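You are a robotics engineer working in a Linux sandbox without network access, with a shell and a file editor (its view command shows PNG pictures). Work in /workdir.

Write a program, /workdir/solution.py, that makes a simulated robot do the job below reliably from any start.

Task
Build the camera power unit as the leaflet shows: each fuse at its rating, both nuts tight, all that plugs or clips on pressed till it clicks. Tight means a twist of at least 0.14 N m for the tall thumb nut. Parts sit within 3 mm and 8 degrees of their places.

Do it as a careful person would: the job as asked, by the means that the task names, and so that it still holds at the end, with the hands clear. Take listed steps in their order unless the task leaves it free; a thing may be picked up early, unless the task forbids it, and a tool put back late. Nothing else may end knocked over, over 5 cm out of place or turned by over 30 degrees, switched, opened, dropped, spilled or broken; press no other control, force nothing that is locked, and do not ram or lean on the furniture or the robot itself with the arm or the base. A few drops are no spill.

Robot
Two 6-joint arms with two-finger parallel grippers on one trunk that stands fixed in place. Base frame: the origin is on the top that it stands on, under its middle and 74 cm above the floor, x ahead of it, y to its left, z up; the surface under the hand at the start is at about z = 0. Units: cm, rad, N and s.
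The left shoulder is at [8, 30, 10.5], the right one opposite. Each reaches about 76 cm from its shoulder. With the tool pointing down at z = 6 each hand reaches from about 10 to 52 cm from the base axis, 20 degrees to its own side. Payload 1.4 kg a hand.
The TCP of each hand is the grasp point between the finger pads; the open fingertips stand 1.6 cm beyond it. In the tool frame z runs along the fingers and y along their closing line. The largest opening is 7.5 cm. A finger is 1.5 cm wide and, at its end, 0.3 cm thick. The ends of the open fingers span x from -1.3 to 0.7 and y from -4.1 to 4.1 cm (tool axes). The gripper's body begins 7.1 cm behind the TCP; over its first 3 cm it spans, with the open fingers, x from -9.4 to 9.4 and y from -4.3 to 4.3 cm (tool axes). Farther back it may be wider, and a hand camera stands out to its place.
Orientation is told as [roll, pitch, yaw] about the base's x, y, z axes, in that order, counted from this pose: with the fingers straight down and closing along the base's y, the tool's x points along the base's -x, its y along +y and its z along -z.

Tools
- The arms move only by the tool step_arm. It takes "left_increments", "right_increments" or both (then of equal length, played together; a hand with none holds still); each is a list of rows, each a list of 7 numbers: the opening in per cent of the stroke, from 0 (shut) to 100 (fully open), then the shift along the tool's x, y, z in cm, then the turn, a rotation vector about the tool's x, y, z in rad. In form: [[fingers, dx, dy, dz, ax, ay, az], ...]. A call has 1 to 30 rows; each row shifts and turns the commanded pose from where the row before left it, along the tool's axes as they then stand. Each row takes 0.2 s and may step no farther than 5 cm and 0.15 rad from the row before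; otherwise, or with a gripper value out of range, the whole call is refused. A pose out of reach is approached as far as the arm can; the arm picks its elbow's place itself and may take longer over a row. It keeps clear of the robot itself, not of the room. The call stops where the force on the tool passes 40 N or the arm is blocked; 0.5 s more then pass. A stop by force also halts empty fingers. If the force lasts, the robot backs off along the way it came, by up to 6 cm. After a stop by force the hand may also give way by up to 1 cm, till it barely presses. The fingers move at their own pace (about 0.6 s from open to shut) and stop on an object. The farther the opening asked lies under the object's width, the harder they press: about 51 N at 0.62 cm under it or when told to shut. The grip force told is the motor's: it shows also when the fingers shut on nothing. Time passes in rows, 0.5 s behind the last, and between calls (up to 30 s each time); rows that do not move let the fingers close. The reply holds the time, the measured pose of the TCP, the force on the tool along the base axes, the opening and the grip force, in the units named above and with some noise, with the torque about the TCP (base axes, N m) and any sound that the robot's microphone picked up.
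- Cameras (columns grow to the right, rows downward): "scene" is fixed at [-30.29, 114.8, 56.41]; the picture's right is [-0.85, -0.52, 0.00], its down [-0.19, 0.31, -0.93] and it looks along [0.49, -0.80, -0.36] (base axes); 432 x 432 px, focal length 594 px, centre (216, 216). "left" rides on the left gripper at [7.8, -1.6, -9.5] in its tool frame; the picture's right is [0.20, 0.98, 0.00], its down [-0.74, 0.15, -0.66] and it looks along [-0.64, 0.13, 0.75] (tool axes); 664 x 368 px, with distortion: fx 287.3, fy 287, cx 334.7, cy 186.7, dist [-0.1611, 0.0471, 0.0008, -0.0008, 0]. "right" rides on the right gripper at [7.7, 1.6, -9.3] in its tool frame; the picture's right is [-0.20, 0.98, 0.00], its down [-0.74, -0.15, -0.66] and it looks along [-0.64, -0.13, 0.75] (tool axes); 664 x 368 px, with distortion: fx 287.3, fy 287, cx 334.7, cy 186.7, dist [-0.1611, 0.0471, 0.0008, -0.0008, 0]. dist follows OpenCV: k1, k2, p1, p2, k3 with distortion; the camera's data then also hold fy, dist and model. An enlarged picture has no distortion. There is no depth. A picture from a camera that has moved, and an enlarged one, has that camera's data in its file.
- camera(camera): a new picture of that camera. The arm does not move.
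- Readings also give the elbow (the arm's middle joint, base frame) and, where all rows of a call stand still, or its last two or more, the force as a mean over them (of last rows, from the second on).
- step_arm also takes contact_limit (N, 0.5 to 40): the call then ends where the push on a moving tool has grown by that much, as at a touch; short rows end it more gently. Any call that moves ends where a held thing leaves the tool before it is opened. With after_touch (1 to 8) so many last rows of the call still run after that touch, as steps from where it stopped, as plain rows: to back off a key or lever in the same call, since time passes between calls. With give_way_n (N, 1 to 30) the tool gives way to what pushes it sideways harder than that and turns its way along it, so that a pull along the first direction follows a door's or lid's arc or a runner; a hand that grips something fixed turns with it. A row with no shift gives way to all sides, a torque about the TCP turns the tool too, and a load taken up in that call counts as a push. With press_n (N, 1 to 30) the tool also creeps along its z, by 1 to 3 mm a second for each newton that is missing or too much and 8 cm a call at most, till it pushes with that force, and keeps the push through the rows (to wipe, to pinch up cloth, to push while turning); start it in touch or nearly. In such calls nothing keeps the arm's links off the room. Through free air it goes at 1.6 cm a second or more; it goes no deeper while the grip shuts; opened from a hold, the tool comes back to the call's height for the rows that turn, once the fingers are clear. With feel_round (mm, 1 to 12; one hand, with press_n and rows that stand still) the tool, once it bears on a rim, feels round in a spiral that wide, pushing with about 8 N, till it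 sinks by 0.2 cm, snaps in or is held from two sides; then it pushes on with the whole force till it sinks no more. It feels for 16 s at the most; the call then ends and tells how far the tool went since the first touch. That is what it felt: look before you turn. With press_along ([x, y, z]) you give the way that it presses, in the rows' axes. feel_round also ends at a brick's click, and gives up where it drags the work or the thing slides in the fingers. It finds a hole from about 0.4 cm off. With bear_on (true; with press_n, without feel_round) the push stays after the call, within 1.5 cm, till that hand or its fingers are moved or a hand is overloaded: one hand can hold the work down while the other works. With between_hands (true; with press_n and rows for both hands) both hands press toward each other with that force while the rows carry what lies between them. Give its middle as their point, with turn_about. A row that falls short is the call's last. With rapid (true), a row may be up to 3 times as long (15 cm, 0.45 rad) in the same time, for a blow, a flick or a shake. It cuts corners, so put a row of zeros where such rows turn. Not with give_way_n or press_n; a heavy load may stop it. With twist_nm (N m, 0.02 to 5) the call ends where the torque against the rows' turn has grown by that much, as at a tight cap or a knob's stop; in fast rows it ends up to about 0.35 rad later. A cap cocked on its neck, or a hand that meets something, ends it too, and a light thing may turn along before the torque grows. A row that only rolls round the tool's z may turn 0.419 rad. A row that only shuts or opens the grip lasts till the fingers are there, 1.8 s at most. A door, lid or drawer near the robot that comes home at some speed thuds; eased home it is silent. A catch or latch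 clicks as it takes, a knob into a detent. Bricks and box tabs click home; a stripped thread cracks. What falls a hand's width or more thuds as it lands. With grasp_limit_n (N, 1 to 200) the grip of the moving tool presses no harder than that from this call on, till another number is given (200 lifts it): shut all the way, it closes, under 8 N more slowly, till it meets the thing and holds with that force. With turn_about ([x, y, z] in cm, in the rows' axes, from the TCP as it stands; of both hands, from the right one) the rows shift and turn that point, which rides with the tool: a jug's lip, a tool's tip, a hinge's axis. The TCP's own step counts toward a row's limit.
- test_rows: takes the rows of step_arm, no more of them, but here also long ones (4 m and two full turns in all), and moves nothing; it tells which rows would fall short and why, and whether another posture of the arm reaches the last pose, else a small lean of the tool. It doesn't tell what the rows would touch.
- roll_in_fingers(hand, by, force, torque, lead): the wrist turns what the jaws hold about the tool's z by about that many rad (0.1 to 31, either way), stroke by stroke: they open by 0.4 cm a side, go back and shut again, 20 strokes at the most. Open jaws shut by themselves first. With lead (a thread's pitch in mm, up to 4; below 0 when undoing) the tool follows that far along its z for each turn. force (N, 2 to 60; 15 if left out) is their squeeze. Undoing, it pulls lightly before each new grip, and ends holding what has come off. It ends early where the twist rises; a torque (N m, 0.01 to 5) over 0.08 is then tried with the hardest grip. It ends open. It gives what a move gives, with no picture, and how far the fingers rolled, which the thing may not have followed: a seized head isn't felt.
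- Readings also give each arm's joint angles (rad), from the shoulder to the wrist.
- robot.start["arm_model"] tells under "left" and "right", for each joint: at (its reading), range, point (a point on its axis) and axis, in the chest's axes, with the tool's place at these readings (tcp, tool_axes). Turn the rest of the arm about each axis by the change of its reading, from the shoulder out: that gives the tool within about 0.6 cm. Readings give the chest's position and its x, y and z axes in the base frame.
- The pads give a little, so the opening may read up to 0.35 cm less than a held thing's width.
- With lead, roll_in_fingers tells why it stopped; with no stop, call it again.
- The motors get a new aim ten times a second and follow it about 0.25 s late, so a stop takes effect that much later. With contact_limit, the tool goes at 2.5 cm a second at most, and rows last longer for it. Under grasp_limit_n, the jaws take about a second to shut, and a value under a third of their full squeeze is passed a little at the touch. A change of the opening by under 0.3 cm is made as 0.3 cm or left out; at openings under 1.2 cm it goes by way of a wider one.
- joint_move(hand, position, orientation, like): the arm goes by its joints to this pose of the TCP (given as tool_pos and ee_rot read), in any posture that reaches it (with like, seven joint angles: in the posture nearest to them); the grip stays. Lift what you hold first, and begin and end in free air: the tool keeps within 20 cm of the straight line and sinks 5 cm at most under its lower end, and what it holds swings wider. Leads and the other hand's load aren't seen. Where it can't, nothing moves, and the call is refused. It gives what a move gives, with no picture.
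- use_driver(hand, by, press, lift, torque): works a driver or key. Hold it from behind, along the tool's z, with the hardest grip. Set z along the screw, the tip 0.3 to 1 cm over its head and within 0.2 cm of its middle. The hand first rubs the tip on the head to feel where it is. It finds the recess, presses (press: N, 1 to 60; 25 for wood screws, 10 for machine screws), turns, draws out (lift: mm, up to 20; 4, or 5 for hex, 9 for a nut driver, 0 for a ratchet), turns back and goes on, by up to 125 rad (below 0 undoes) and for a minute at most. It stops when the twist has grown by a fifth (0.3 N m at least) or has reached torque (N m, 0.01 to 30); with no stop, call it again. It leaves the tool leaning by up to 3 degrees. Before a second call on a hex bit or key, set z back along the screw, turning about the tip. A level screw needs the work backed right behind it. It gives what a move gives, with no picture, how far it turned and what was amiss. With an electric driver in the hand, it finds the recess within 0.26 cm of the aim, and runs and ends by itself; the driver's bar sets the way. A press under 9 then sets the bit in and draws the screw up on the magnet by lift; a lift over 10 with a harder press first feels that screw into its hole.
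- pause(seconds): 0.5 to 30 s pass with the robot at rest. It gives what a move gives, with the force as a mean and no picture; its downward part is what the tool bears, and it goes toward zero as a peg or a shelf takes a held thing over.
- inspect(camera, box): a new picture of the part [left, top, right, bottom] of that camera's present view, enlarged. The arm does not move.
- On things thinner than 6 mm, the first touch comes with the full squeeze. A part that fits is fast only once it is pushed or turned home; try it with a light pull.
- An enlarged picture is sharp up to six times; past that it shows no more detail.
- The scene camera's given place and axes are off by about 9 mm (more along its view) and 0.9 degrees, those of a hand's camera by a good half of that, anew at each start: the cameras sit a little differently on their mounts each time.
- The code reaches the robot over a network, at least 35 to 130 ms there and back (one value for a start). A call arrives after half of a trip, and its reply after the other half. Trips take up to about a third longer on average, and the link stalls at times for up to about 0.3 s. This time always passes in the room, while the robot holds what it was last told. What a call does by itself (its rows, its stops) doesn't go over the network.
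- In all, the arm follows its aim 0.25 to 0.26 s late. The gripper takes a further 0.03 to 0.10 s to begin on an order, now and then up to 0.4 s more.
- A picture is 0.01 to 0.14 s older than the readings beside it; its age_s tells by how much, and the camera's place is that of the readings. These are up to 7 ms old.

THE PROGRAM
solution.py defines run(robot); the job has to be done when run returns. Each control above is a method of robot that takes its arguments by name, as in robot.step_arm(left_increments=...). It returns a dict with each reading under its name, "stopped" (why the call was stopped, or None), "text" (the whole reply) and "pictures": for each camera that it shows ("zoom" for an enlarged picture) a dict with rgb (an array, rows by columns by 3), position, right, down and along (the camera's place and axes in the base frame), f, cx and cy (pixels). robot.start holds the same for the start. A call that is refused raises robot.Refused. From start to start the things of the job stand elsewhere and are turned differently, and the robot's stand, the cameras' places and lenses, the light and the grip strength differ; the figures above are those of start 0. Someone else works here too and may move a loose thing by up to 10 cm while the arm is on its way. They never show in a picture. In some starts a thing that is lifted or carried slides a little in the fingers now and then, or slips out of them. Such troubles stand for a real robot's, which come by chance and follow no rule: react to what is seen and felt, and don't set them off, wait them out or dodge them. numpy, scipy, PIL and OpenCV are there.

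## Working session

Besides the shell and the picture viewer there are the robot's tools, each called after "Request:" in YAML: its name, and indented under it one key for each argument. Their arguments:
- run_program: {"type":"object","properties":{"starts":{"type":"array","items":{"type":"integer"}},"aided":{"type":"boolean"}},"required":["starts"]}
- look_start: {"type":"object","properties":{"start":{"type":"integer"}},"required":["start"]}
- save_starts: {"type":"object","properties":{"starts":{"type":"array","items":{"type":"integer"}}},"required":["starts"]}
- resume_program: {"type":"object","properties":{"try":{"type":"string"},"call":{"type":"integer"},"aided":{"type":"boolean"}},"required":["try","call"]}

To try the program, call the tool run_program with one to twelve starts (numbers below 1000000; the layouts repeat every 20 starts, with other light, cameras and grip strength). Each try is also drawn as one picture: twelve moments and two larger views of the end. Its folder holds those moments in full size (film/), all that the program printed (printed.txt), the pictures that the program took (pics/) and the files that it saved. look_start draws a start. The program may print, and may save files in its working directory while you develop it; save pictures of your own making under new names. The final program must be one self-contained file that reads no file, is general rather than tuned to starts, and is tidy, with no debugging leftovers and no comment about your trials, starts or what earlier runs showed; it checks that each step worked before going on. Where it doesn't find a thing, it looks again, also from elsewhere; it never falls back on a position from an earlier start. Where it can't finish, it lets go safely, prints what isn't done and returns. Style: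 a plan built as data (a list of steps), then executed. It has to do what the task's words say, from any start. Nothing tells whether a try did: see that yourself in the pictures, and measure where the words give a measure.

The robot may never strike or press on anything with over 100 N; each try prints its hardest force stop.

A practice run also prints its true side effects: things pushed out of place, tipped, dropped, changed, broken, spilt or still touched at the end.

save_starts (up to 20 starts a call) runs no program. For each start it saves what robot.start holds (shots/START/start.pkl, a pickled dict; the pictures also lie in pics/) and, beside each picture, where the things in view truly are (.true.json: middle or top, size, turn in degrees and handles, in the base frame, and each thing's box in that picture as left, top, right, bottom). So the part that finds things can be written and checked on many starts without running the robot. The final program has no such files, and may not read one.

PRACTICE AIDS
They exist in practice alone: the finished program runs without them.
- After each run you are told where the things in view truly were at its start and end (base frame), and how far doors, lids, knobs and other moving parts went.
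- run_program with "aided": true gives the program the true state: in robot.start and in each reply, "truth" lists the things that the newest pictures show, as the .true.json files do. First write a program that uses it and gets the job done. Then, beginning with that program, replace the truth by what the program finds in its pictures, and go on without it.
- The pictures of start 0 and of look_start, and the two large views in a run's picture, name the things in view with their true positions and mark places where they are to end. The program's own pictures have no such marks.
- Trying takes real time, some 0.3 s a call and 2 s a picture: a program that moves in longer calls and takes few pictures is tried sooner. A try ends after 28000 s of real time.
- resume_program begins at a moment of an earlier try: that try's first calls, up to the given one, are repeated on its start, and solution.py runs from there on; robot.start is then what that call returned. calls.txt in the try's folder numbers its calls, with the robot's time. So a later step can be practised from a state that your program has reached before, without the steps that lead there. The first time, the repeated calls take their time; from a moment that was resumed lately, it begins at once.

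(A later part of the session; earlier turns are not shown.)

```bash
cd /workdir; cat src/h_grasp.py; cat src/e_arm.py
```

```text
# ======================================================================== grasps, and chains of them

HOVER, TO_CAMERA = 2.5, unit([7.8, 0, -10.5])
PAD = np.array([(x, z) for z in np.arange(-1.1, 1.6, 0.09) for x in np.arange(-2.5, 1, 0.09)
                if np.interp(z, (-1.16, 1.6), (-2.5, -0.53)) < x < np.interp(z, (-1.16, 1.6), (0.9, 0.7))])


class Grasps:
    """The ways to hold a kind of part: tool poses in its frame, each with its width and a cost for a poor hold."""

    def __init__(self, kind):
        found = [self.on_faces(kind, *grip) for grip in kind.grips]
        self.tools, self.widths, self.costs = (np.concatenate(x) for x in zip(*found))
        askew = (self.tools[:, 2, 2] > -0.999) | (np.linalg.norm(self.tools[:, :2, 3], axis=1) > 0.1)
        self.seat_costs = np.where(askew & (kind.fastening == "thread"), np.inf, 0)

    @staticmethod
    def on_faces(kind, low, high, axis):
        centre, half, closing = (low + high) / 2, (high - low) / 2, np.eye(3)[axis]
        tools = []
        for sign, bearing in itertools.product((1, -1), np.arange(48) * math.pi / 24):
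            z = rot(closing * bearing) @ np.roll(closing, 1)
            turn = np.c_[np.cross(sign * closing, z), sign * closing, z]
            wide, _, deep = half @ np.abs(turn)
            aside = np.linspace(-0.7, 0.7, 5) * min(wide, 1.2) if wide < 4 else np.linspace(-4.5, 4.5, 7)
            depths = np.arange(0.35, min(2 * deep + 0.3, 3.4), 0.11 + 0.06 * min(deep, 3)) - deep
            tools += [pose(turn, centre + turn @ (x, 0, depth - 1.6)) for x in aside for depth in depths]
        tools, width = np.array(tools), 2 * half[axis]
        pad = carried(tools, np.insert(PAD, 1, 0, 1))
        touch = (np.abs(pad - centre) <= half).all(2)
        count = touch.sum(1) + 1e-6
        middle = (pad * touch[..., None]).sum(1) / count[:, None]
        radius = np.sqrt((((pad - middle[:, None]) ** 2).sum(2) * touch).sum(1) / count)
        lever = np.linalg.norm((middle - kind.body.middle * Z)[:, :2], axis=1)
        costs = 0.35 / np.maximum(radius, 0.05) + 0.5 * lever / (0.5 + kind.body.radius / 2)
        keep = radius > 0.17
        hand_at_work = np.vstack([hand_points(width + 0.6), Body(finger_pieces(width + 0.6, FINGER[:2])).outline(0.2)])
        for i in np.array_split(np.flatnonzero(keep), 8):
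            keep[i] = kind.body.clearance(carried(tools[i], hand_at_work).reshape(-1, 3), 0.3).reshape(len(i), -1).min(1) > 0.15
        return tools[keep], np.full(keep.sum(), width), costs[keep]


grasps = functools.lru_cache(None)(Grasps)


def open_gap(width, taking):
    """How far the fingers stand apart before they take a part, or after they let it go."""
    return min(width + (1.1 if taking else 0.6), STROKE)


def way_out(tools):
    """The steepest direction in which the open fingers slide off a part."""
    closing = tools[..., :3, 1]
    return unit(Z - closing * closing[..., 2:])


def strain(arm, tools, widths, relief, taking, rise):
    """A cost for each tool pose at a part: high where the arm or the hand has little room, infinite where it has none."""
    costs = np.full(len(tools), np.inf)
    i = np.flatnonzero((tools[:, 2, 2] < -0.3) & (np.abs(tools[:, 2, 1]) < 0.75))
    over = tools[i].copy()
    over[:, :3, 3] += rise * way_out(over)
    q = arm.linkage.joints(np.array([tools[i], over]))
    spare = np.minimum(q - arm.low, arm.high - q).min((0, 2))
    i, q, spare = i[spare > 0.05], q[0, spare > 0.05], spare[spare > 0.05]
    fits = relief.clear(arm.link_points(arm.linkage.shape(q)[1]), -1)
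    i, spare = i[fits], spare[fits]
    for width in np.unique(widths[i]):
        some = np.flatnonzero(widths[i] == width)
        points = np.float32(hand_points(open_gap(width, taking)))
        for coarse in (slice(None, None, 9), slice(None)):
            some = some[relief.clear(carried(np.float32(tools[i[some]]), points[coarse]), HAND_LEVELS[coarse])]
        placed = carried(np.float32(tools[i[some]]), points)
        shut = relief.clear(carried(tools[i[some]], hand_points(width)[HAND_LEVELS < 2]), 0)
        cramped = sum(~relief.clear(placed, HAND_LEVELS + more) for more in (1, 2))
        tilt = 0.5 * (1 + tools[i[some], 2, 2]) + 1.5 * np.maximum(0.45 - tools[i[some], 2, :3] @ TO_CAMERA, 0)
        costs[i[some]] = np.where(shut, 0.12 * cramped + 0.05 / spare[some] + tilt, np.inf)
    return costs


class Stop:
    """A pose where a part is taken or let go, with the cost of each grasp there for each arm."""

    def __init__(self, arms, part, at, taking=True, sunk=False, risk=0.0):
        kind, ways = part.kind, grasps(part.kind)
        self.choices, self.sunk, self.risk, self.costs, self.turns = at @ kind.alike, sunk, risk, {}, {}
        tools, widths = (self.choices[:, None] @ ways.tools).reshape(-1, 4, 4), np.tile(ways.widths, len(kind.alike))
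        for arm in arms:
            costs = strain(arm, tools, widths, arm.scene.relief(part), taking, max(HOVER, sunk * kind.entry + 1))
            costs = costs.reshape(len(kind.alike), -1)
            if kind.fastening == "thread" and not taking:
                costs = costs + sum(np.minimum(np.roll(costs, k, 0), 3) for k in range(-4, 5)) / 4
            self.costs[arm], self.turns[arm] = costs.min(0), costs.argmin(0)

    def pose(self, arm, grasp):
        return self.choices[self.turns[arm][grasp]]


class Hold:
    """One leg of a part's way: the arm, the part's pose in its hand, and the poses where it takes it and lets it go."""

    def __init__(self, arm, part, grasp, start, goal, sunk=False):
        ways = grasps(part.kind)
        self.arm, self.part, self.start, self.goal, self.sunk = arm, part, start, goal, sunk
        self.at, self.width, self.support = inv(ways.tools[grasp]), ways.widths[grasp], 0.0


def spots(arms, part, near):
    """Free, flat places to put a part down on its way: one for each arm and one for both."""
    relief, reach = arms[0].scene.relief(part), part.body.radius + 0.7
    grid = np.stack(np.meshgrid(np.arange(-19, 15.0), np.arange(-34, 35.0), [0.0]), -1).reshape(-1, 3)
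    around = np.array([r * spin(Z * a)[:3, 0] for r in np.arange(0, reach + 0.3, 0.3) for a in np.arange(24) * math.pi / 12])
    heights = relief.height(grid[:, None] + around)
    grid[:, 2] = heights[:, 0]
    grid = grid[(np.ptp(heights, axis=1) < 0.05) & (grid[:, 2] < BOARD_TOP + 0.1)]
    clutter = sum(np.minimum(relief.height(grid, level) - grid[:, 2], 5) for level in (-2, -1))
    off = [np.abs(np.linalg.norm((grid - arm.linkage.foot[:3, 3])[:, :2], axis=1) - 27) for arm in arms]
    return [grid[np.argmin(clutter + 0.3 * o + 0.04 * np.linalg.norm(grid - near, axis=1))] for o in (*off, np.max(off, 0))]


def lying_poses(part, place, yaws):
    """The poses in which a part lies steadily at a place."""
    turns = (yaws[:, None] @ part.kind.rests[:part.kind.steady]).reshape(-1, 3, 3)
    found = [pose(turn, place) @ shift(-part.body.middle) for turn in turns]
    return [shift(Z * (place[2] - apply(at, part.body.corners)[:, 2].min())) @ at for at in found]


def way_stops(arms, part):
    yaws = YAWS[::3] if len(part.kind.alike) == 1 else YAWS[:18:3]
    stops = [Stop(near, part, at) for place, near in zip(spots(arms, part, part.middle), ([arms[0]], [arms[1]], arms))
             for at in lying_poses(part, place, yaws)]
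    return stops + [Stop(arms, part, at, sunk=True, risk=0.8) for at in arms[0].scene.vacant_holders(part)]


def plan_holds(arms, part, seat):
    """The cheapest chain of holds that brings a part from where it lies to its seat."""
    ways = grasps(part.kind)
    first, last = Stop(arms, part, part.at), Stop(arms, part, seat, taking=False, sunk=True)
    for arm in arms:
        last.costs[arm] += ways.seat_costs
    chains = {first: (0.0, [])}

    def extend(stops):
        for arm in arms:
            known = [stop for stop in chains if arm in stop.costs and stop is not last]
            table = np.array([chains[stop][0] + stop.costs[arm] for stop in known])
            taken = table.min(0) + ways.costs + 1
            for stop in (stop for stop in stops if arm in stop.costs):
                total = taken + stop.costs[arm] + stop.risk
                grasp = total.argmin()
                if total[grasp] < chains.get(stop, (np.inf,))[0]:
                    source = known[table[:, grasp].argmin()]
                    hold = Hold(arm, part, grasp, source.pose(arm, grasp), stop.pose(arm, grasp), stop.sunk)
                    chains[stop] = total[grasp], chains[source][1] + [hold]

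    extend([last])
    if chains.get(last, (np.inf,))[0] > 2 * (1.3 + ways.costs.min()) + 0.3:
        stops = way_stops(arms, part) + [last]
        for _ in range(4):
            extend(stops)
    note("plan", part.name, last in chains and (round(chains[last][0], 2), [h.arm.side for h in chains[last][1]]))
    return chains[last][1] if last in chains else plan_handover(arms, part, first, last)


def plan_handover(arms, part, first, last):
    """Two holds that meet in the air, for a part that one hand cannot set upright."""
    ways, pairs = grasps(part.kind), []
    for giver, taker in itertools.permutations(arms):
        give, take = (np.argsort(costs)[:min(np.isfinite(costs).sum(), 400)]
                      for costs in (first.costs[giver] + ways.costs, last.costs[taker] + ways.costs))
        for a, b in zip(*(RANDOM.choice(some, 600) for some in (give, take) if len(some))) if len(give) and len(take) else ():
            points = apply(inv(ways.tools[a]) @ ways.tools[b], hand_points(open_gap(ways.widths[b], True)))
            points = np.vstack([points, points - HOVER * (inv(ways.tools[a]) @ ways.tools[b])[:3, 2]])
            if hand(round(open_gap(ways.widths[a], False), 1)).clearance(points, 1.0).min() > 0.9:
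                pairs.append((first.costs[giver][a] + last.costs[taker][b] + ways.costs[[a, b]].sum(), giver, taker, a, b))
    for _, giver, taker, a, b in sorted(pairs, key=lambda pair: pair[0])[:60]:
        meetings = poses(Rotation.random(4000, RANDOM).as_matrix(), RANDOM.uniform((-16, -10, 10), (2, 10, 22), (4000, 3)))
        q = {arm: arm.linkage.joints(meetings @ ways.tools[grasp]) for arm, grasp in ((giver, a), (taker, b))}
        spare = np.min([np.minimum(q[arm] - arm.low, arm.high - q[arm]).min(1) for arm in q], 0)
        for i in np.argsort(-spare)[:min((spare > 0.25).sum(), 10)]:
            links = [arm.link_points(arm.linkage.shape(q[arm][i, None])[1])[0] for arm in q]
            lowest = min(apply(meetings[i] @ tool, hand_points(3))[:, 2].min() for tool in ways.tools[[a, b]])
            if lowest > 9 and np.linalg.norm(links[0][:, None] - links[1], axis=2).min() > 16:
                return [Hold(giver, part, a, first.pose(giver, a), meetings[i], None),
                        Hold(taker, part, b, meetings[i], last.pose(taker, b), True)]
    raise Trouble(f"no way was found to grip the {part.name} and bring it to its place")
# ======================================================================== the arms

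SHOULDER, UPPER_ARM, FOREARM, FOREARM_BEND, WRIST, HAND, HAND_OFFSET = 2.0, 26.4, 25.224, 0.2402, 7.4, 16.62, 4.4
STROKE = 7.5


class Trouble(Exception):
    """A step did not go as it should."""


def forward(q):
    """Tool poses for joint angles, from the middle of the shoulder; also a point and the axis of each joint."""
    swing, lift, bend, nod, wag, roll = np.moveaxis(q, -1, 0)[..., None]
    out, side = np.cos(swing) * X + np.sin(swing) * Y, np.cos(swing) * Y - np.sin(swing) * X

    def link(pitch):
        return out * np.sin(pitch) + Z * np.cos(pitch)

    elbow = SHOULDER * out + UPPER_ARM * link(lift)
    wrist = elbow + FOREARM * link(lift + bend - FOREARM_BEND)
    ahead, back = link(lift + bend + nod), link(lift + bend + nod + math.pi / 2)
    hub = wrist + WRIST * ahead
    z, across = ahead * np.cos(wag) + side * np.sin(wag), side * np.cos(wag) - ahead * np.sin(wag)
    x, y = back * np.cos(roll) + across * np.sin(roll), across * np.cos(roll) - back * np.sin(roll)
    tools = poses(np.stack([x, y, z], -1), hub + HAND * z + HAND_OFFSET * x)
    points = np.stack([0 * out, SHOULDER * out, elbow, wrist, hub, hub], -2)
    return tools, points, np.stack([0 * out + Z, side, side, side, -back, z], -2)


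def backward(tools):
    """Joint angles for tool poses; an arm too short for one gets a bend below its range."""
    x, z = tools[..., :3, 0], tools[..., :3, 2]
    hub = tools[..., :3, 3] - HAND * z - HAND_OFFSET * x
    swing = np.arctan2(hub[..., 1:2], hub[..., :1])
    out, side = np.cos(swing) * X + np.sin(swing) * Y, np.cos(swing) * Y - np.sin(swing) * X

    def dot(a, b):
        return (a * b).sum(-1, keepdims=True)

    wag, pitch = np.arcsin(np.clip(dot(z, side), -1, 1)), np.arctan2(dot(z, out), z[..., 2:]) % (2 * math.pi)
    ahead, back = out * np.sin(pitch) + Z * np.cos(pitch), out * np.cos(pitch) - Z * np.sin(pitch)
    u, v = dot(hub - WRIST * ahead, out) - SHOULDER, (hub - WRIST * ahead)[..., 2:]
    cosine = (u * u + v * v - UPPER_ARM ** 2 - FOREARM ** 2) / (2 * UPPER_ARM * FOREARM)
    knee = np.arccos(np.clip(cosine, -1, 1))
    lift = np.arctan2(u, v) - np.arctan2(FOREARM * np.sin(knee), UPPER_ARM + FOREARM * np.cos(knee))
    bend = np.where(np.abs(cosine) < 0.97, knee + FOREARM_BEND, -1)
    roll = np.arctan2(dot(x, side * np.cos(wag) - ahead * np.sin(wag)), dot(x, back))
    return np.concatenate([swing, lift, bend, pitch - lift - bend, wag, roll], -1)


def camera_pose(picture):
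    u, _, v = np.linalg.svd(np.c_[picture["right"], picture["down"], picture["along"]])
    return pose(u @ v, picture["position"])


class Linkage:
    """Where an arm's camera and fingers truly are for its readings, learnt from sightings of the bench."""

    # foot (6), zeros of the joints (6), their sag (6), camera mount (6)
    DOUBT = np.r_[5, 5, 0.4, 0.012, 0.012, 0.1, 0.001, [0.05] * 5, 0.001, [0.02] * 5, [0.6] * 3, [0.015] * 3]
    PLAY = np.diag(np.r_[[0.09] * 3, [0.003] * 3] ** 2)

    def __init__(self, foot, mount):
        self.foot, self.given_mount = foot, mount
        self.errors, self.spread = np.zeros(24), np.diag(self.DOUBT ** 2)
        self.sightings, self.seen_mount = [], None

    def wrist_to_camera(self, errors):
        return nudged(self.given_mount, errors[18:])

    @property
    def mount(self):
        """The camera's pose with respect to the fingers."""
        return self.wrist_to_camera(self.errors) if self.seen_mount is None else self.seen_mount

    @staticmethod
    def misreading(q, errors):
        tools, points, axes = forward(q)
        lever = np.cross(axes, tools[..., None, :3, 3] - points)[..., 2] / -30
        return errors[6:12] + errors[12:18] * lever

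    def shape(self, q, errors=None):
        """The true poses of the camera and the places of the joints."""
        errors = self.errors if errors is None else errors
        tools, points, _ = forward(q + self.misreading(q, errors))
        foot = nudged(self.foot, errors[:6])
        return foot @ tools @ self.wrist_to_camera(errors), apply(foot, points)

    def tools(self, q):
        return self.shape(q)[0] @ inv(self.mount)

    def joints(self, tools):
        true = backward(inv(nudged(self.foot, self.errors[:6])) @ tools @ (self.mount @ inv(self.wrist_to_camera(self.errors))))
        return true - self.misreading(true - self.errors[6:12], self.errors)

    def camera_spread(self, q):
        """How unsure the camera's pose is, as a step along the bench's axes."""
        undo = inv(self.shape(q)[0])
        slope = np.array([small_steps(self.shape(q, e)[0] @ undo) for e in self.errors + 1e-4 * np.eye(24)]).T / 1e-4
        to_bench = adjoint(inv(undo))
        return slope @ self.spread @ slope.T + to_bench @ self.PLAY @ to_bench.T

    def misfits(self, errors):
        q, undo, weight = map(np.array, zip(*self.sightings))
        return (weight @ small_steps(self.shape(q, errors)[0] @ undo)[..., None])[..., 0]

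    def learn(self, q, camera, spread):
        weight = np.linalg.cholesky(np.linalg.inv(spread + adjoint(camera) @ self.PLAY @ adjoint(camera).T)).T
        self.sightings.append((q, inv(camera), weight))
        for attempt in range(4):
            misfit = self.misfits(self.errors)
            slope = np.array([self.misfits(e) - misfit for e in self.errors + 1e-5 * np.eye(24)]) / 1e-5
            trust = 1 / np.sqrt(1 + (misfit ** 2).sum(1, keepdims=True) / 30) if attempt > 1 else 1
            slope, misfit = (slope * trust).reshape(24, -1), (misfit * trust).ravel()
            self.spread = np.linalg.inv(slope @ slope.T + np.diag(self.DOUBT ** -2.0))
            self.errors = self.errors - self.spread @ (slope @ misfit + self.errors / self.DOUBT ** 2)
```

```bash
cd /workdir; cat src/j_hands.py
```

```text
# ======================================================================== handling the parts

PUSHES, PITCH, TWIST = (14, 22, 28, 34), 0.8, 0.2


class Worker(Lookout):
    def bring(self, part, seat):
        """Take a part, by as many holds as it needs, and fasten it in its seat."""
        for _ in range(10):
            try:
                self.locate(part)
                if self.stands_in(part, seat):
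                    return self.fasten(part, seat)
                holds = plan_holds(self.arms, part, seat)
                self.take(holds[0])
                if holds[0].sunk is None:
                    self.hand_over(*holds)
                    holds = holds[1:]
                self.put(holds[0], len(holds) == 1)
            except Trouble as trouble:
                print(f"{part.name}: {trouble}")
                self.recover()
        raise Trouble(f"the {part.name} could not be brought to its place")

    def stands_in(self, part, seat):
        """Whether a part is in its seat, if not yet all the way down."""
        height = part.at[2, 3] - seat[2, 3]
        most = min(part.kind.entry + 0.05, 1.0) if part.kind.fastening == "click" and not part.pressed else 0.25
        return part.seated or height < most and self.scene.same(part.kind, part.at, shift(height * Z) @ seat, 0.4, 0.15)

    def fasten(self, part, seat):
        if part.kind.fastening == "click" and not part.seated:
            self.press_home(part, seat)
        part.at, part.seated = seat, True

    def recover(self):
        """Empty the hands."""
        for arm in self.arms:
            if arm.load and self.still_held(arm):
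                self.set_down(arm)

    # ---- seeing

    def sight(self, arm, part, at, along, about):
        """Fit a part that is expected at a pose in a new enlarged view."""
        view = arm.look(apply(at, part.body.middle), part.body.radius + 2 * np.max(along) + 0.2)
        view.own = [own for own in view.own if own[0] is not part.body]
        around, spread = GROUND + self.scene.solids(part), spread_of(at, along, about, part.body.middle)
        found = max((fit([view], part.body, at, spread * share, around) for share in (1, 1, 0.25)), key=lambda f: f.support)
        note("sight", part.name, round(found.support, 2), found.count, apply(found.at, part.body.middle) - apply(at, part.body.middle),
             rotvec(found.at[:3, :3] @ at[:3, :3].T))
        keep(view, part, found.at, "sight")
        return view, found

    @staticmethod
    def still_held(arm):
        """Whether the load is still between the fingers; if not, it counts as lost."""
        hold = arm.load
        if arm.gap < 0.45 * hold.width:
            hold.part.in_hand, hold.part.last_seen, arm.load = False, arm.tool[:3, 3] * (1, 1, 0), None
        return arm.load is not None

    def check_hold(self, arm, along, about):
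        """See how the load sits in the fingers; gives the view."""
        hold, part = arm.load, arm.load.part
        if not self.still_held(arm):
            raise Trouble("it slipped out of the fingers")
        view = arm.look(apply(arm.tool @ hold.at, part.body.middle), part.body.radius + 0.8)
        at, around = arm.tool @ hold.at, GROUND + self.scene.solids()

        def fitted(along, about):
            spread = spread_of(at, (along, 0.05, along), (0.02, about, 0.02), apply(inv(hold.at), 0.8 * Z), arm.tool[:3, :3])
            return fit([view], part.body, at, spread, around)

        found = max((fitted(along * share, about * share) for share in (1, 1, 0.5)), key=lambda f: f.support)
        if found.support < max(0.8 * hold.support, 0.25):
            wide = max((fitted(0.3, 0.2) for _ in range(6)), key=lambda f: f.support)
            found = wide if wide.support > 1.15 * found.support else found
        seen = inv(arm.tool) @ found.at
        note("in hand", part.name, round(found.support, 2), found.count, apply(seen, part.body.middle) - apply(hold.at, part.body.middle),
             rotvec(seen[:3, :3] @ hold.at[:3, :3].T), "gap", arm.gap)
        keep(view, part, found.at, "hand")
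        if found.support > 0.2:
            hold.at, hold.support = seen, found.support
        return view

    # ---- taking

    def take(self, hold):
        arm, part, grip = hold.arm, hold.part, inv(hold.at)
        self.make_room(arm)
        arm.open_to(open_gap(hold.width, True))
        tool = hold.start @ grip
        arm.travel(arm.linkage.joints(shift(HOVER * way_out(tool)) @ tool))
        arm.anchor(arm.look())
        view, found = self.sight(arm, part, hold.start, 0.2, (0.03, 0.03, 0.06))
        part.sure = False
        if found.support < 0.25:
            raise Trouble("it does not lie where it was seen")
        part.at = self.scene.settled(part, found.at, view.eye, False)
        arm.drift = shift(apply(part.at, part.body.middle) - apply(found.at, part.body.middle)) @ arm.drift
        tool = part.at @ grip
        arm.slide(shift(0.9 * way_out(tool)) @ tool)
        arm.ease_to(tool, 0.08)
        note("at part", step_between(tool, arm.tool), arm.reply[arm.side + "_ft_force"])
        self.grip(hold, part.at)
        held = any(self.scene.same(part.kind, part.at, at, 0.4, 0.3) for at in part.kind.holders)
        part.at, part.in_hand = None, True
        if held:
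            arm.slide(shift(1.3 * Z) @ arm.tool, 0.7)
        arm.rise(HOVER - 1.0 * held)
        self.check_hold(arm, 0.15, 0.1)

    @staticmethod
    def grip(hold, at):
        """Shut the fingers on a part that is at this pose."""
        arm, planned = hold.arm, inv(hold.at)[:3, 3]
        hold.at = inv(arm.tool) @ at
        arm.open_to(0, grasp_limit_n=hold.part.kind.squeeze)
        note("gripped", arm.gap, hold.width, arm.reply[arm.side + "_gripper_force"])
        if abs(arm.gap - hold.width + 0.1) > 0.4 or arm.gap < 0.45 * hold.width:
            arm.open_to(max(open_gap(hold.width, True), arm.gap + 0.6))
            arm.slide(arm.tool @ shift(-HOVER * Z))
            raise Trouble("the grip missed it")
        hold.at, arm.load = shift(-apply(hold.at, planned)[1] * Y) @ hold.at, hold

    def hand_over(self, give, take):
        giver, taker, part = give.arm, take.arm, give.part
        giver.travel(giver.linkage.joints(give.goal @ inv(give.at)))
        self.check_hold(giver, 0.06, 0.04)
        taker.open_to(open_gap(take.width, True))
        taker.travel(taker.linkage.joints(giver.tool @ give.at @ inv(take.at) @ shift(-4 * Z)), room=0.5)
        view, found = self.sight(taker, part, giver.tool @ give.at, 0.3, 0.03)
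        if found.support < 0.2:
            raise Trouble("the other hand did not see it")
        tool = found.at @ inv(take.at)
        taker.slide(tool @ shift(-2.5 * Z))
        taker.ease_to(tool, 0.08, 3, 1.0)
        self.grip(take, found.at)
        giver.load = None
        giver.open_to(open_gap(give.width, True))
        giver.slide(giver.tool @ shift(-5 * Z))
        self.check_hold(taker, 0.15, 0.05)
        self.make_room(taker)

    # ---- putting

    def put(self, hold, for_good=False):
        """Bring the load to the goal of its hold and let it go there."""
        arm, part, kind = hold.arm, hold.part, hold.part.kind
        self.make_room(arm)
        arm.travel(arm.linkage.joints(shift(max(HOVER, hold.sunk * kind.entry + 1) * Z) @ hold.goal @ inv(hold.at)))
        arm.anchor(arm.look())
        if not hold.sunk:
            self.check_hold(arm, 0.06, 0.04)
            arm.slide(shift(0.6 * Z) @ hold.goal @ inv(hold.at))
            arm.ease_to(shift(-0.03 * Z) @ hold.goal @ inv(hold.at), 0.08, 2, 0.5)
        elif for_good and kind.fastening == "thread":
            self.screw_on(arm)
        else:
            self.insert(arm, for_good and kind.fastening == "click")
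        self.let_go(arm)
        view, found = self.sight(arm, part, part.at, 0.15, 0.05)
        part.sure = found.support > 0.25
        if part.sure:
            part.at = found.at if for_good else self.scene.settled(part, found.at, view.eye)
        note("left at", step_between(hold.goal, found.at), "seated", part.seated)

    def set_down(self, arm):
        """Put the load down on a free spot, in whichever way it can lie steadily."""
        hold, part = arm.load, arm.load.part
        places = np.array([at for spot in spots(self.arms, part, arm.tool[:3, 3]) for at in lying_poses(part, spot, YAWS)] + [hold.start])
        costs = strain(arm, places @ inv(hold.at), np.full(len(places), hold.width), self.scene.relief(), False, HOVER)
        best = np.argmin(costs) if np.isfinite(costs).any() else -1
        hold.goal = places[best]
        hold.sunk = any(self.scene.same(part.kind, hold.goal, at, 0.4, 0.3) for at in part.kind.holders)
        self.put(hold)

    @staticmethod
    def let_go(arm):
        hold = arm.load
        hold.part.at, hold.part.in_hand, arm.load = arm.tool @ hold.at, False, None
        arm.open_to(open_gap(hold.width, False))
        arm.rise(HOVER)

    def take_bearing(self, arm):
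        """See the load and the bench round its goal in one picture."""
        view = self.check_hold(arm, 0.04, 0.02)
        spread = spread_of(EYE, 0.06, 0.004, arm.load.goal[:3, 3])
        found = fit([view], BENCH, EYE, spread, [(TABLE, EYE), *self.scene.solids(), *arm.carried()])
        if found.support > 0.2:
            arm.drift = inv(found.at) @ arm.drift
        return found

    def line_up(self, arm, height, aside=np.zeros(3)):
        """Bring the load to this height over its goal, by what the camera shows of both."""
        hold = arm.load
        for attempt, level in enumerate((height + 0.5, height + 0.15, height, height)):
            arm.ease_to(shift(aside + level * Z) @ hold.goal @ inv(hold.at), 0.06, 2 if attempt else 1)
            found = self.take_bearing(arm)
            miss = (arm.tool @ hold.at)[:3, 3] - hold.goal[:3, 3] - aside
            note("line up", round(found.support, 2), found.count, apply(found.at, hold.goal[:3, 3]) - hold.goal[:3, 3], "miss", miss,
                 rotvec((arm.tool @ hold.at)[:3, :3] @ hold.goal[:3, :3].T))
            if attempt and norm(miss[:2]) < 0.1:
                break

    @staticmethod
    def height(arm):
        """How far the load is over its goal."""
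        hold = arm.load
        return (arm.tool @ hold.at)[2, 3] - hold.goal[2, 3]

    def bear(self, arm, level, force=0.0, stir=0.0):
        """Aim the load at a level over its goal, with more force or after circling about; gives the height that it comes to."""
        hold = arm.load
        goal = shift(max(level, -0.25) * Z) @ hold.goal
        circle = [shift(stir * math.cos(a), stir * math.sin(a), 0) @ goal @ spin(Z * 0.05 * stir * math.sin(2 * a))
                  for a in np.arange(10 * (stir > 0)) * math.pi / 3]
        aims = [arm.aim_for(at @ inv(hold.at), force, hold.at[:3, 3]) for at in circle + [goal] * (2 if force else 1)]
        arm.follow(aims, 1.5 if force or stir else 0.3)
        note("  bear", round(level, 2), round(force), stir, "->", step_between(hold.goal, arm.tool @ hold.at), arm.reply[arm.side + "_ft_force"])
        if not self.still_held(arm):
            raise Trouble("it slipped out of the fingers")
        return self.height(arm)

    def sink(self, arm):
        """Let the load down as far as it goes under a light push; gives its height then."""
        height, stirs = self.height(arm), [0.3, 0.55]
        while height > 0.2:
            before, height = height, self.bear(arm, height - 0.85)
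            while height > max(before - 0.4, 0.3) and stirs:
                height = self.bear(arm, min(height, before) - 0.5, stir=stirs.pop(0))
            if height > before - 0.4:
                break
        return height

    def insert(self, arm, till_click):
        """Put the load into its socket, and push it as hard as the wrist can at this tilt."""
        hold, clicks, entry = arm.load, arm.clicks, arm.load.part.kind.entry
        for attempt in range(3):
            self.line_up(arm, entry + 0.25, RANDOM.normal(0, 0.05 * attempt, 3) * (1, 1, 0))
            height, most = self.sink(arm), arm.strength(hold.at[:3, 3])
            for force in sorted({min(force, most) for force in PUSHES}) if till_click else [10] * int(height > 0.25):
                if arm.clicks == clicks and height < entry + 0.1 and (force <= PUSHES[0] or height < 1.3):
                    height = self.bear(arm, height - 0.1, force)
            height = self.bear(arm, height, 1.5)
            hold.part.seated, hold.part.pressed = till_click and arm.clicks > clicks, False
            if hold.part.seated:
                return
            self.take_bearing(arm)
            at = arm.tool @ hold.at
            note("  stands at", step_between(hold.goal, at))
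            deep = min(entry - 0.08, 1.0) if till_click else 0.3
            if self.height(arm) < deep and self.scene.same(hold.part.kind, at, shift(self.height(arm) * Z) @ hold.goal, 0.3, 0.15):
                return
            arm.follow([arm.aim_for(shift((entry + 0.8) * Z) @ hold.goal @ inv(hold.at))], 0.5)
            if till_click and self.height(arm) < entry:
                self.bear(arm, self.height(arm), 1.5)
                return
        raise Trouble("it does not go in")

    def screw_on(self, arm):
        hold, part = arm.load, arm.load.part
        self.line_up(arm, part.kind.entry + 0.25)
        height = self.bear(arm, 0.6)
        height = self.bear(arm, height - 0.4, stir=0.3)
        self.bear(arm, height, 1.5)
        for by in (3, 6.3, 31, 31, 31):
            arm.take(self.robot.roll_in_fingers(hand=arm.side, by=by, force=15, torque=TWIST, lead=PITCH))
            arm.aim = forward(arm.q)[0]
            note("  rolled", step_between(hold.goal, arm.tool @ hold.at), arm.q, arm.gap, arm.reply[arm.side + "_ft_force"])
            view, found = self.sight(arm, part, shift(self.height(arm) * Z) @ hold.goal, 0.2, 0.02)
            note("  nut at", found.at[:3, 3] - hold.goal[:3, 3])
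            if "twist" in arm.reply["text"] or arm.reply["stopped"]:
                break
        part.seated = True

    def press_home(self, part, seat):
        """Press on a part from above, with shut fingers, until it clicks."""
        top = part.at[:3, 3] + Z * part.body.high[2]
        turns = np.array([yaw @ rot(Y * lean) @ TOOL_DOWN for yaw in YAWS for lean in (-0.3, 0, 0.3)])
        tools = poses(turns, top - turns @ FINGERTIP)
        costs = {arm: strain(arm, shift(0.6 * Z) @ tools, np.zeros(len(tools)), self.scene.relief(), False, HOVER) for arm in self.arms}
        costs = {arm: cost + 30 / np.array([arm.strength(FINGERTIP, tool) for tool in tools]) for arm, cost in costs.items()}
        arm = min(costs, key=lambda arm: costs[arm].min())
        if np.isinf(costs[arm].min()):
            raise Trouble("there is no room to press on it")
        tool, clicks = tools[costs[arm].argmin()], arm.clicks
        self.make_room(arm)
        arm.open_to(0)
        arm.travel(arm.linkage.joints(shift(HOVER * Z) @ tool))
        arm.anchor(arm.look())
        arm.slide(shift(0.9 * Z) @ tool)
        arm.ease_to(shift(0.3 * Z) @ tool)
        arm.follow([arm.aim_for(shift(-0.3 * Z) @ tool)], 0.3)
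        part.pressed = True
        for force in PUSHES:
            if arm.clicks == clicks:
                level = max((arm.tool - tool)[2, 3], -1.2)
                arm.follow([arm.aim_for(shift(level * Z) @ tool, force, FINGERTIP)] * 2, 1.2)
                note("  pressed", force, (arm.tool - tool)[:3, 3], arm.reply[arm.side + "_ft_force"])
        arm.follow([arm.aim_for(shift(level * Z) @ tool)], 1.5)
        arm.rise(HOVER)
        view, found = self.sight(arm, part, seat, 0.15, 0.05)
        note("pressed home", arm.clicks > clicks, step_between(seat, found.at))
        if arm.clicks == clicks and (found.support < 0.25 or not self.scene.same(part.kind, found.at, seat, 0.15, 0.1)):
            part.sure = False
            raise Trouble("it does not click")
```

```bash
cd /workdir; cat src/f_move.py; cat dev/t_run.py dev/t_aid.py dev/t1.py
```

```text
STIFFNESS = np.array([80, 80, 80, 10, 10, 10]) * 100.0  # of the joints, in N cm per rad
UPPER_LINK, FORE_LINK, WRIST_LINK = (Body([prism(WHITE, rect(w, w), -3.5, length + 3.5)])
                                     for w, length in ((8, UPPER_ARM), (8, FOREARM), (8, WRIST)))


class Arm:
    """One arm with its hand and camera. Poses are true ones, in the frame of the bench."""

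    def __init__(self, robot, scene, side):
        self.robot, self.scene, self.side, self.other = robot, scene, side, None
        start = robot.start
        model = start["arm_model"][side]
        self.foot = shift(np.array(start["chest position"]) + np.array(model["point"][0]) * (1, 1, 0))
        ranges = np.array(model["range"])[[0, 1, 3, 4, 5, 6]] - np.array([0, 0, 0, 0, math.pi / 2, 0])[:, None]
        ranges[0] = -2.3, 2.3
        self.low, self.high = ranges.T
        self.clicks, self.opening, self.load, self.drift, self.gain = 0, 100.0, None, EYE, 1.0
        self.take(start)
        self.aim, self.lead = forward(self.q)[0], np.zeros(6)
        self.lens = {key: start["pictures"][side][key] for key in ("f", "fy", "cx", "cy", "dist")}
        mount = inv(self.foot @ self.aim) @ camera_pose(start["pictures"][side])
        self.linkage = Linkage(shift(-31, -3, 0) @ self.foot, mount)
        slopes = np.stack(np.meshgrid(np.arange(-60, 60), np.arange(-30, 30), [40]), -1).reshape(-1, 3) / 40
        past_hand = np.isinf(hand(STROKE, False).cast(mount[:3, 3], unit(slopes) @ mount[:3, :3].T)[0])
        past_hand &= (np.abs(slopes[:, 0]) < 1.28) & (np.abs(slopes[:, 1]) < 0.68)
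        self.window = cv2.erode(np.uint8(past_hand).reshape(60, 120), np.ones((7, 7))) > 0
        pixels = start["pictures"][side]["rgb"].reshape(-1, 3) + 1.0
        self.white = np.median(unit(pixels[pixels.min(1) > np.percentile(pixels.min(1), 80)]), 0)

    # ---- state

    def take(self, reply):
        read = pose(tool_turn(*reply[self.side + "_ee_rot"]), reply[self.side + "_tool_pos"])
        self.q, self.gap = backward(inv(self.foot) @ read), reply[self.side + "_finger_gap"]
        self.reply = reply
        self.clicks += bool(re.search("heard.*(snap|click)", reply["text"]))
        if said(reply).strip(" |"):
            note("    said", self.side, said(reply)[:260])
        return reply

    @property
    def tool(self):
        return self.drift @ self.linkage.tools(self.q)

    @property
    def camera(self):
        return self.drift @ self.linkage.shape(self.q)[0]

    def hand_solid(self, with_camera=True):
        return hand(round(max(self.gap, 0), 1), with_camera), self.tool

    def solids(self):
        joints = self.linkage.shape(self.q)[1]
        links = [(link, pose(turn_onto(Z, unit(b - a)), a))
                 for link, a, b in zip((UPPER_LINK, FORE_LINK, WRIST_LINK), joints[1:], joints[2:])]
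        return [self.hand_solid(), *links, *self.carried()]

    def carried(self):
        return [(self.load.part.body, self.tool @ self.load.at)] if self.load else []

    # ---- where it can be

    def reaches(self, q, margin=0.06):
        return ((q > self.low + margin) & (q < self.high - margin)).all(-1)

    def link_points(self, joints):
        share = np.linspace(0.2, 1, 5)[:, None]
        return np.concatenate([joints[:, None, 2] * (1 - share) + joints[:, None, 3] * share, joints[:, None, 4]], 1)

    def free(self, q, room=2.0, ease=7):
        """For many joint angles: whether the arm and its load are clear of everything, by margins up to the level ease."""
        ok, relief = self.reaches(q, 0.02), self.scene.relief()
        cameras, joints = self.linkage.shape(q[ok])
        points, levels = hand_points(self.gap), np.maximum(HAND_LEVELS + 2, 6)
        if self.load:
            points = np.vstack([points, apply(self.load.at, self.load.part.kind.points)])
            levels = np.r_[levels, np.full(len(points) - len(levels), 6)]
        points, links = carried(cameras @ inv(self.linkage.mount), points), self.link_points(joints)
        clear = relief.clear(points, np.minimum(levels, np.broadcast_to(ease, len(q))[ok, None]))
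        clear &= relief.clear(links, -1) & (points[..., 2].min(1) > self.scene.unknown)
        ok[ok] = self.apart(clear, points, links, room)
        return ok

    def apart(self, clear, points, links, room):
        """Of the postures that are clear, those that also keep away from the other arm."""
        for body, at in self.other.solids():
            for some, margin in ((points[:, ::3], room), (links, room + 4)):
                if clear.any():
                    gap = body.clearance(apply(inv(at), some[clear].reshape(-1, 3)), margin)
                    clear[clear] = gap.reshape(clear.sum(), -1).min(1) >= margin
        return clear

    def stride(self, a, b):
        """Roughly how far the hand goes from one posture to another."""
        return np.linalg.norm((b - a) * (36, 34, 34, 26, 20, 13), axis=-1)

    def route(self, goal, room):
        """Postures that lead to the goal on straight, free lines; the margins shrink toward both ends."""
        def free(q):
            near = np.minimum(self.stride(q, start), self.stride(q, goal))
            return self.free(q, room, np.digitize(near / squeeze, (0.5, 1.2, 2, 3, 4.5, 7, 10)))

        def open_way(a, b):
            q = np.linspace(a, b, int(self.stride(a, b) / 1.2) + 3)
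            return free(q[np.minimum(self.stride(q, start), self.stride(q, goal)) > 0.5 * squeeze - 0.5]).all()

        start, squeeze = np.clip(self.q, self.low + 0.03, self.high - 0.03), 1.1
        if open_way(start, goal):
            return [goal]
        for width, scatter, squeeze in ((0.2, 0, 1.1), (0.3, 0.06, 1.1), (0.4, 0.15, 1.1), (0.5, 0.3, 1.1), (0.6, 0.5, 1.1),
                                        (0.2, 0.03, 2), (0.4, 0.15, 2), (0.6, 0.5, 2), (0.3, 0.1, 4), (0.6, 0.5, 4)):
            lift = RANDOM.uniform(0, 1.5 * width, (40, 1, 1)) * (0, -1, 0, 0, 0, 0)
            share = RANDOM.uniform(0, 0.5, (40, 2, 1)) ** 2 * np.array([[2], [-2]]) + [[0], [1]]
            vias = start + (goal - start) * share + lift + RANDOM.normal(0, scatter, (40, 1, 6))
            vias = np.clip(vias, self.low + 0.05, self.high - 0.05)
            vias = vias[free(vias.reshape(-1, 6)).reshape(-1, 2).all(1)]
            for a, b in sorted(vias, key=lambda v: self.stride(start, v[0]) + self.stride(*v) + self.stride(v[1], goal)):
                if open_way(start, a) and open_way(b, goal) and open_way(a, b):
                    return [a, b, goal]
        raise Trouble(f"no free way for the {self.side} arm")

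    # ---- moving

    def command(self, aims, **options):
        """Lead the motors' aim through these poses. True if nothing stopped them."""
        for first in range(0, len(aims), 30):
            chain = [self.aim, *aims[first:first + 30]]
            rows = [[self.opening, *map(float, step_between(a, b))] for a, b in zip(chain, chain[1:])]
            reply = self.take(self.robot.step_arm(**{self.side + "_increments": rows}, **options))
            if reply["stopped"] or "out of reach" in reply["text"]:
                self.aim = forward(self.q)[0]
                return False
            self.aim = chain[-1]
        return True

    def travel(self, goal, room=2.0):
        """Go through free air to these joint angles."""
        if not self.reaches(goal, 0.01):
            raise Trouble(f"the {self.side} arm does not reach there")
        postures, here = [], backward(self.aim)
        for via in self.route(goal, room):
            fine = forward(np.linspace(here, via, 12))[0]
            most = np.abs(small_steps(np.linalg.inv(fine[:-1]) @ fine[1:])).max(0) * 11
            count = int(max(norm(most[:3]) / 4.2, norm(most[3:]) / 0.135, np.abs(via - here).max() / 0.15)) + 1
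            shares = np.r_[np.arange(1, count), count - 0.3, count] / count
            postures += list(here + (via - here) * shares[:, None])
            here = via
        self.drift = EYE
        if not self.command(forward(np.array(postures))[0]):
            raise Trouble(f"the {self.side} arm was stopped on its way: {self.reply['stopped']}")
        self.aim = nudged(self.aim, 0.2 * step_between(self.aim, forward(self.q)[0]))
        self.lead = backward(self.aim) - self.q
        self.lead -= np.clip(0.7 * self.lead, -0.005, 0.005)

    @staticmethod
    def give(q, point):
        """How far each joint gives for a newton with which a point of the tool presses down."""
        read, points, axes = forward(q)
        return np.cross(axes, apply(read, point) - points) @ -Z / STIFFNESS

    def strength(self, point, tool=None):
        """The most force with which a point of the tool can press down."""
        q = self.q if tool is None else self.linkage.joints(tool)
        give = self.give(q, point)
        room = np.clip(np.where(give > 0, self.high - q, q - self.low), 0.02, 0.36)
        return float((room / (np.abs(give) + 1e-9)).min())

    def aim_for(self, tool, force=0.0, point=(0, 0, 0)):
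        """The motors' aim that holds the tool at a pose while a point of it presses down with a force."""
        q = self.linkage.joints(inv(self.drift) @ tool)
        return forward(np.clip(q + self.lead + force * self.give(q, point), self.low + 0.004, self.high - 0.004))[0]

    def follow(self, aims, pace):
        """Lead the aim along straight lines through these poses, pace cm a row."""
        rows = [self.aim]
        for aim in aims:
            step = step_between(rows[-1], aim)
            rows += list(between(rows[-1], aim, int(max(norm(step[:3]) / pace, norm(step[3:]) / 0.1)) + 1))
        return self.command(rows[1:])

    def slide(self, target, pace=1.5):
        """Move the tool straight through free air, and learn by how much it trails its aim."""
        moved = self.follow([self.aim_for(target)], pace)
        self.lead += np.clip(0.7 * (backward(self.aim) - self.q - self.lead), -0.012, 0.012)
        return moved

    def ease_to(self, target, within=0.06, tries=3, pace=0.7):
        """Slide until the readings show the tool at the target; its height counts for less."""
        for _ in range(tries):
            if not self.slide(target, pace) or norm((self.tool - target)[:3, 3] * (1, 1, 0.6)) < within:
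                break

    def rise(self, by):
        self.slide(shift(by * way_out(self.tool)) @ self.tool)

    def open_to(self, gap, **options):
        self.opening = float(np.clip(gap / STROKE * 100, 0, 100))
        return self.command([self.aim], **options)

    # ---- looking

    def vantages(self, targets, near, far, count=3000):
        """Free postures that look down on some of the targets; their cameras and which targets each one sees."""
        rise, bearing = np.arcsin(RANDOM.uniform(0.55, 1, count)), RANDOM.uniform(0, 2 * math.pi, count)
        toward = -np.c_[np.cos(rise) * np.cos(bearing), np.cos(rise) * np.sin(bearing), np.sin(rise)]
        ray = unit(np.c_[RANDOM.uniform(-0.45, 0.45, count), RANDOM.uniform(-0.45, -0.15, count), np.ones(count)])

        def frames(z, hint):
            x = unit(np.cross(hint, z))
            return np.stack([x, np.cross(z, x), z], -1)

        turns = frames(toward, RANDOM.normal(size=(count, 3))) @ frames(ray, Y).transpose(0, 2, 1)
        aimed = targets[RANDOM.integers(len(targets), size=count)]
        cameras = poses(turns, aimed - toward * RANDOM.uniform(near, far, (count, 1)))
        q = self.linkage.joints(cameras @ inv(self.linkage.mount))
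        keep = self.reaches(q, 0.1)
        keep[keep] = self.free(q[keep], 3.0)
        return q[keep], cameras[keep], self.sees(cameras[keep], targets)

    def sees(self, cameras, targets):
        local = carried(np.linalg.inv(cameras), targets)
        cells = np.clip(local[..., :2] / np.maximum(local[..., 2:], 1e-3) * 40 + (60, 30), 0, (119, 59)).astype(int)
        seen = self.window[cells[..., 1], cells[..., 0]] & (local[..., 2] < 34)
        camera, target = np.nonzero(seen)
        seen[seen] = self.scene.relief().in_sight(cameras[camera, :3, 3], targets[target] + 0.3 * Z)
        return seen

    def look(self, target=None, radius=None):
        """The whole picture, or an enlarged one of a ball round the target."""
        if target is None:
            picture = self.robot.camera(camera=self.side)["pictures"][self.side]
        else:
            lens = self.lens
            matrix = np.array([[lens["f"], 0, lens["cx"]], [0, lens["fy"], lens["cy"]], [0, 0, 1]])
            local = apply(inv(self.camera), target)
            ball = local + radius * np.vstack([np.eye(3), -np.eye(3)])
            pixels = cv2.projectPoints(ball, np.zeros(3), np.zeros(3), matrix, np.array(lens["dist"], float))[0][:, 0]
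            half = np.array([332, 184]) * np.clip(np.ptp(pixels, axis=0).max() / 368, 1 / 6, 1)
            middle = np.clip(pixels.mean(0), half, (664, 368) - half)
            box = [int(x) for x in np.r_[middle - half, middle + half]]
            picture = self.robot.inspect(camera=self.side, box=box)["pictures"]["zoom"]
        self.q = backward(inv(self.foot) @ camera_pose(picture) @ inv(self.linkage.given_mount))
        view = View(picture, self.camera, self.gain * self.white.mean() / self.white)
        view.arm, view.q, view.own = self, self.q, [self.hand_solid(False), *self.other.solids()]
        self.expose(view)
        return view

    def expose(self, view):
        """Bring a view to the brightness of the models, and learn the camera's colour cast from what is grey."""
        pixels = RANDOM.uniform(0, view.size - 1, (500, 2))
        pixels = pixels[view.holds(pixels)]
        _, normal, colour, which = cast([(BENCH, EYE), (TABLE, EYE), (SCENERY, EYE), *self.scene.solids(), *view.own, *self.carried()],
                                        view.eye, view.rays(pixels))
        seen, known = view.colours(pixels) + 1, (which >= 0) & (which < 2) & (normal[:, 2] > 0.9)
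        grey = known & (np.ptp(colour, axis=1) < 6) & (colour[:, 0] > 150) & (seen.max(1) < 250)
        if grey.sum() > 40:
            tint = np.median(seen[grey] / seen[grey].mean(1, keepdims=True), 0) ** 0.5
            self.white, view.rgb = self.white * tint, view.rgb / np.float32(tint)
        if known.sum() > 20:
            gain = np.float32(np.percentile(colour[known].sum(1) / seen[known].sum(1), 40))
            self.gain, view.rgb = self.gain * math.sqrt(gain), view.rgb * gain

    def anchor(self, view):
        """Find the bench in a view, and so where its camera truly stands. True if it was found."""
        spread, around = self.linkage.camera_spread(view.q) * 4, [(TABLE, EYE), *self.scene.solids(), *self.carried()]
        tries = [fit([view], BENCH, EYE, spread * share, around, 500) for share in (1, 0.3)]
        found = max(tries, key=lambda f: f.support)
        note("anchor", self.side, round(found.support, 2), found.count, step_between(view.at, inv(found.at) @ view.at))
        if found.support < 0.27 or found.count < 80:
            return False
        view.moved(inv(found.at))
        self.linkage.learn(view.q, view.at, found.spread)
        self.drift = view.at @ inv(self.linkage.shape(view.q)[0])
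        return True

    def find_fingers(self):
        """See where the camera sits with respect to the fingers. True if they were found."""
        view = self.look(apply(self.tool, -0.5 * Z), 3.2)
        body, mount = Body(finger_pieces(self.gap, FINGER[:3])), self.linkage.mount
        view.at, view.own = mount, []
        spread = spread_of(EYE, 0.15, 0.015) + adjoint(mount) @ self.linkage.spread[18:, 18:] @ adjoint(mount).T
        found = max((fit([view], body, EYE, spread) for _ in range(4)), key=lambda f: f.support)
        note("fingers", self.side, round(found.support, 2), step_between(EYE, found.at))
        if found.support > 0.3:
            self.linkage.seen_mount = inv(found.at) @ mount
        return found.support > 0.3
import pickle,time,traceback
np.set_printoptions(precision=2,suppress=True,linewidth=200)
SAY=print;LOG=open('log.txt','w')
def print(*a,**k): note('PRINT',*a)
T0=time.time();ROBOT=[]
def note(*things):
    t=max(a.reply['time_s'] for a in ROBOT[0].arms) if ROBOT else 0
    line=' '.join(map(str,(f'[{t:4.0f} {time.time()-T0:4.0f}]',*things))).replace('np.float64','')
    LOG.write(re.sub(r'  +',' ',line)+'\n');LOG.flush()
    if things[0] in('DONE','FAILED'): SAY(line)
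def pack(v,tag):
    d={k:x for k,x in v.__dict__.items() if k not in('arm','own','found','rgb','valid','oddities')}
    d.update(side=v.arm.side,tag=tag,rgb=np.clip(v.rgb*0.8,0,255).astype('u1'),valid=np.packbits(v.valid),gap=getattr(v,'gap',v.arm.gap),hand=v.own[0][1] if v.own else None,others=[at for _,at in v.own[1:]])
    return d
def keep(view,part,at,tag):
    d=pack(view,tag);d.update(name=part.name,part_at=at,time=max(a.reply['time_s'] for a in ROBOT[0].arms));KEPT.append(d)
def dump(w,extra={}):
    pickle.dump(dict(V=KEPT,**extra,parts=[(p.name,p.at) for p in w.scene.parts],
        link={a.side:a.linkage.__dict__ for a in w.arms}),open('views.pkl','wb'))
TRUE={}
NAMES={'supply module':MODULE,'standby block battery':BATTERY,'purple blade fuse':FUSES[3],'red blade fuse':FUSES[10],'grey blade fuse':FUSES[2],'orange blade fuse':FUSES[5],
 'terminal block':TERMINAL,'fuse guard':GUARD,'plug-in relay':RELAY,'round buzzer':BUZZER,'tamper contact':TAMPER,'tall thumb nut':NUT}
class Spy:
    def __init__(s,robot):
        s.r=robot;s.start=robot.start;s.Refused=robot.Refused;s.things=[];s.first=[];s.n=0;s.add(robot.start)
    def add(s,reply):
        for t in reply.get('truth') or []:
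            c=np.array(t.get('centre',t.get('top',[0,0,0])))
            s.things=[u for u in s.things if u['name']!=t['name'] or (t['name'] in('terminal block','tall thumb nut') and norm(np.array(u['centre'])-c)>0.5)]+[t]
    def __getattr__(s,name):
        def call(**k):
            r=getattr(s.r,name)(**k);s.n+=1;s.add(r);return r
        return call
def kind_of(t): return NAMES.get(t['name'],CLIP if 'clip' in t['name'] else None)
def to_bench(w):
    c=[t for t in w.robot.things if 'chassis' in t['name']]
    base=np.mean([nudged(a.linkage.foot,a.linkage.errors[:6])@inv(a.foot) for a in w.arms],0)
    off=base[:3,3];off=np.array([min((-26.5,-31.5,-36.5),key=lambda x:abs(x-off[0])),min((2,-3,-8),key=lambda x:abs(x-off[1])),0])
    return off
def true_candidates(self,part,views,oddities,count):
    w=ROBOT[0];off=to_bench(w)
    P=[np.array(t['centre'])+off for t in w.robot.things[::-1] if kind_of(t) is part.kind]
    P=[p for p in P if p[2]<8 and not any(o.at is not None and o is not part and norm(o.middle-p)<0.9 for o in self.parts)
       and not any(k is part.kind and norm(p-q)<0.6 for k,q in self.mistaken)]
    return np.array(P[:1]).reshape(-1,3)
def aid():
    Scene.candidates=true_candidates;Scene.oddities=lambda s,v:1
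    vh=Scene.vacant_holders
    def suspects(self,part,count):
        out=[]
        for place in self.candidates(part,0,0,0):
            views=self.best_views(self.views,place,part.body.radius,2)
            if views:
                m,at=self.recognise(part,views,place,0.5)[0];out.append((max(m,0.75),at))
            else: out.append((0.75,shift(place-part.body.middle)))
        return out
    Scene.suspects=suspects
MODULES=None
def layout(w):
    m=[t for t in w.robot.things if t['name']=='standby block battery'][0]['centre'];g=[t for t in w.robot.things if t['name']=='supply module'][0]['centre']
    return min(LAYOUTS,key=lambda k:norm(np.r_[m[:2],g[:2]]-LAYOUTS[k]))
SEATS=[('supply module',(4.6,5.7,1.5)),('thumb nut',(5.8,10.8,1.7)),('thumb nut',(5.8,0.6,1.7)),('relay',(-5.5,-3.8,2.9)),('buzzer',(-1.4,-3.8,2.9)),('tamper contact',(5,-4,2.4)),
 *[(f'{a} A fuse',(-2,y,3.3)) for a,y in zip((3,10,2,5),ROW_Y)],('fuse guard',(-2,5.1,2.1)),*[('terminal block',(-5.8,y,3.0)) for y in ROW_Y],('battery',(0,-9.4,1.5)),('battery clip',(0,-9.4,6.68))]
def run(robot):
    aid();spy=Spy(robot);w=Worker(spy);ROBOT.append(w);extra={}
    try:
        w.get_bearings();w.take_stock()
        extra.update(truth=list(spy.things),off=to_bench(w),survey=[pack(v,'survey') for v in w.scene.views]);lay=layout(w);note('layout',lay);note(w.read_ratings())
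        for i in GROUPS[lay%len(GROUPS)]:
            name,seat=SEATS[i];part=[p for p in w.scene.parts if p.name==name and not p.seated][0];note('=====',name,'call',spy.n)
            w.limit=time.time()+LIMIT
            try: w.bring(part,shift(seat));note('DONE',name)
            except (Trouble,TimeoutError) as e:
                note('FAILED',name,e);part.seated=True
                if any(a.load for a in w.arms): break
    except Exception: note('FAILED',traceback.format_exc()[-700:])
    finally: dump(w,extra)
_loc=Worker.locate
def locate(self,part):
    if time.time()>self.limit: raise TimeoutError('limit')
    _loc(self,part)
Worker.locate=locate
LAYOUTS={0: [45.5, -12.0, 46.3, 36.8], 1: [45.5, -22.0, 46.9, 26.9], 2: [40.5, -17.0, 38.6, 27.8], 3: [45.5, -22.0, 53.4, 26.7], 4: [45.5, -22.0, 48.1, 23.0], 5: [40.5, -22.0, 44.5, 28.6], 6: [45.5, -22.0, 53.6, 28.2], 7: [48.0, -18.8, 50.1, 31.2], 8: [49.3, -21.7, 46.1, 32.1], 9: [48.5, -17.6, 49.3, 31.9], 10: [40.5, -22.0, 45.1, 28.1], 11: [40.5, -22.0, 36.2, 24.2], 12: [32.6, -16.8, 43.6, 32.2], 13: [45.5, -22.0, 50.4, 28.8], 14: [40.5, -17.0, 41.5, 30.0], 15: [46.8, -22.2, 49.8, 27.2], 16: [45.5, -22.0, 51.8, 27.4], 17: [40.5, -17.0, 41.5, 30.0], 18: [42.3, -21.7, 46.3, 29.8], 19: [45.5, -22.0, 45.0, 30.9]}
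GROUPS=[(0,1,2),(3,4,5,11,12),(15,16,13),(6,7,8,9,10)];LIMIT=250
```

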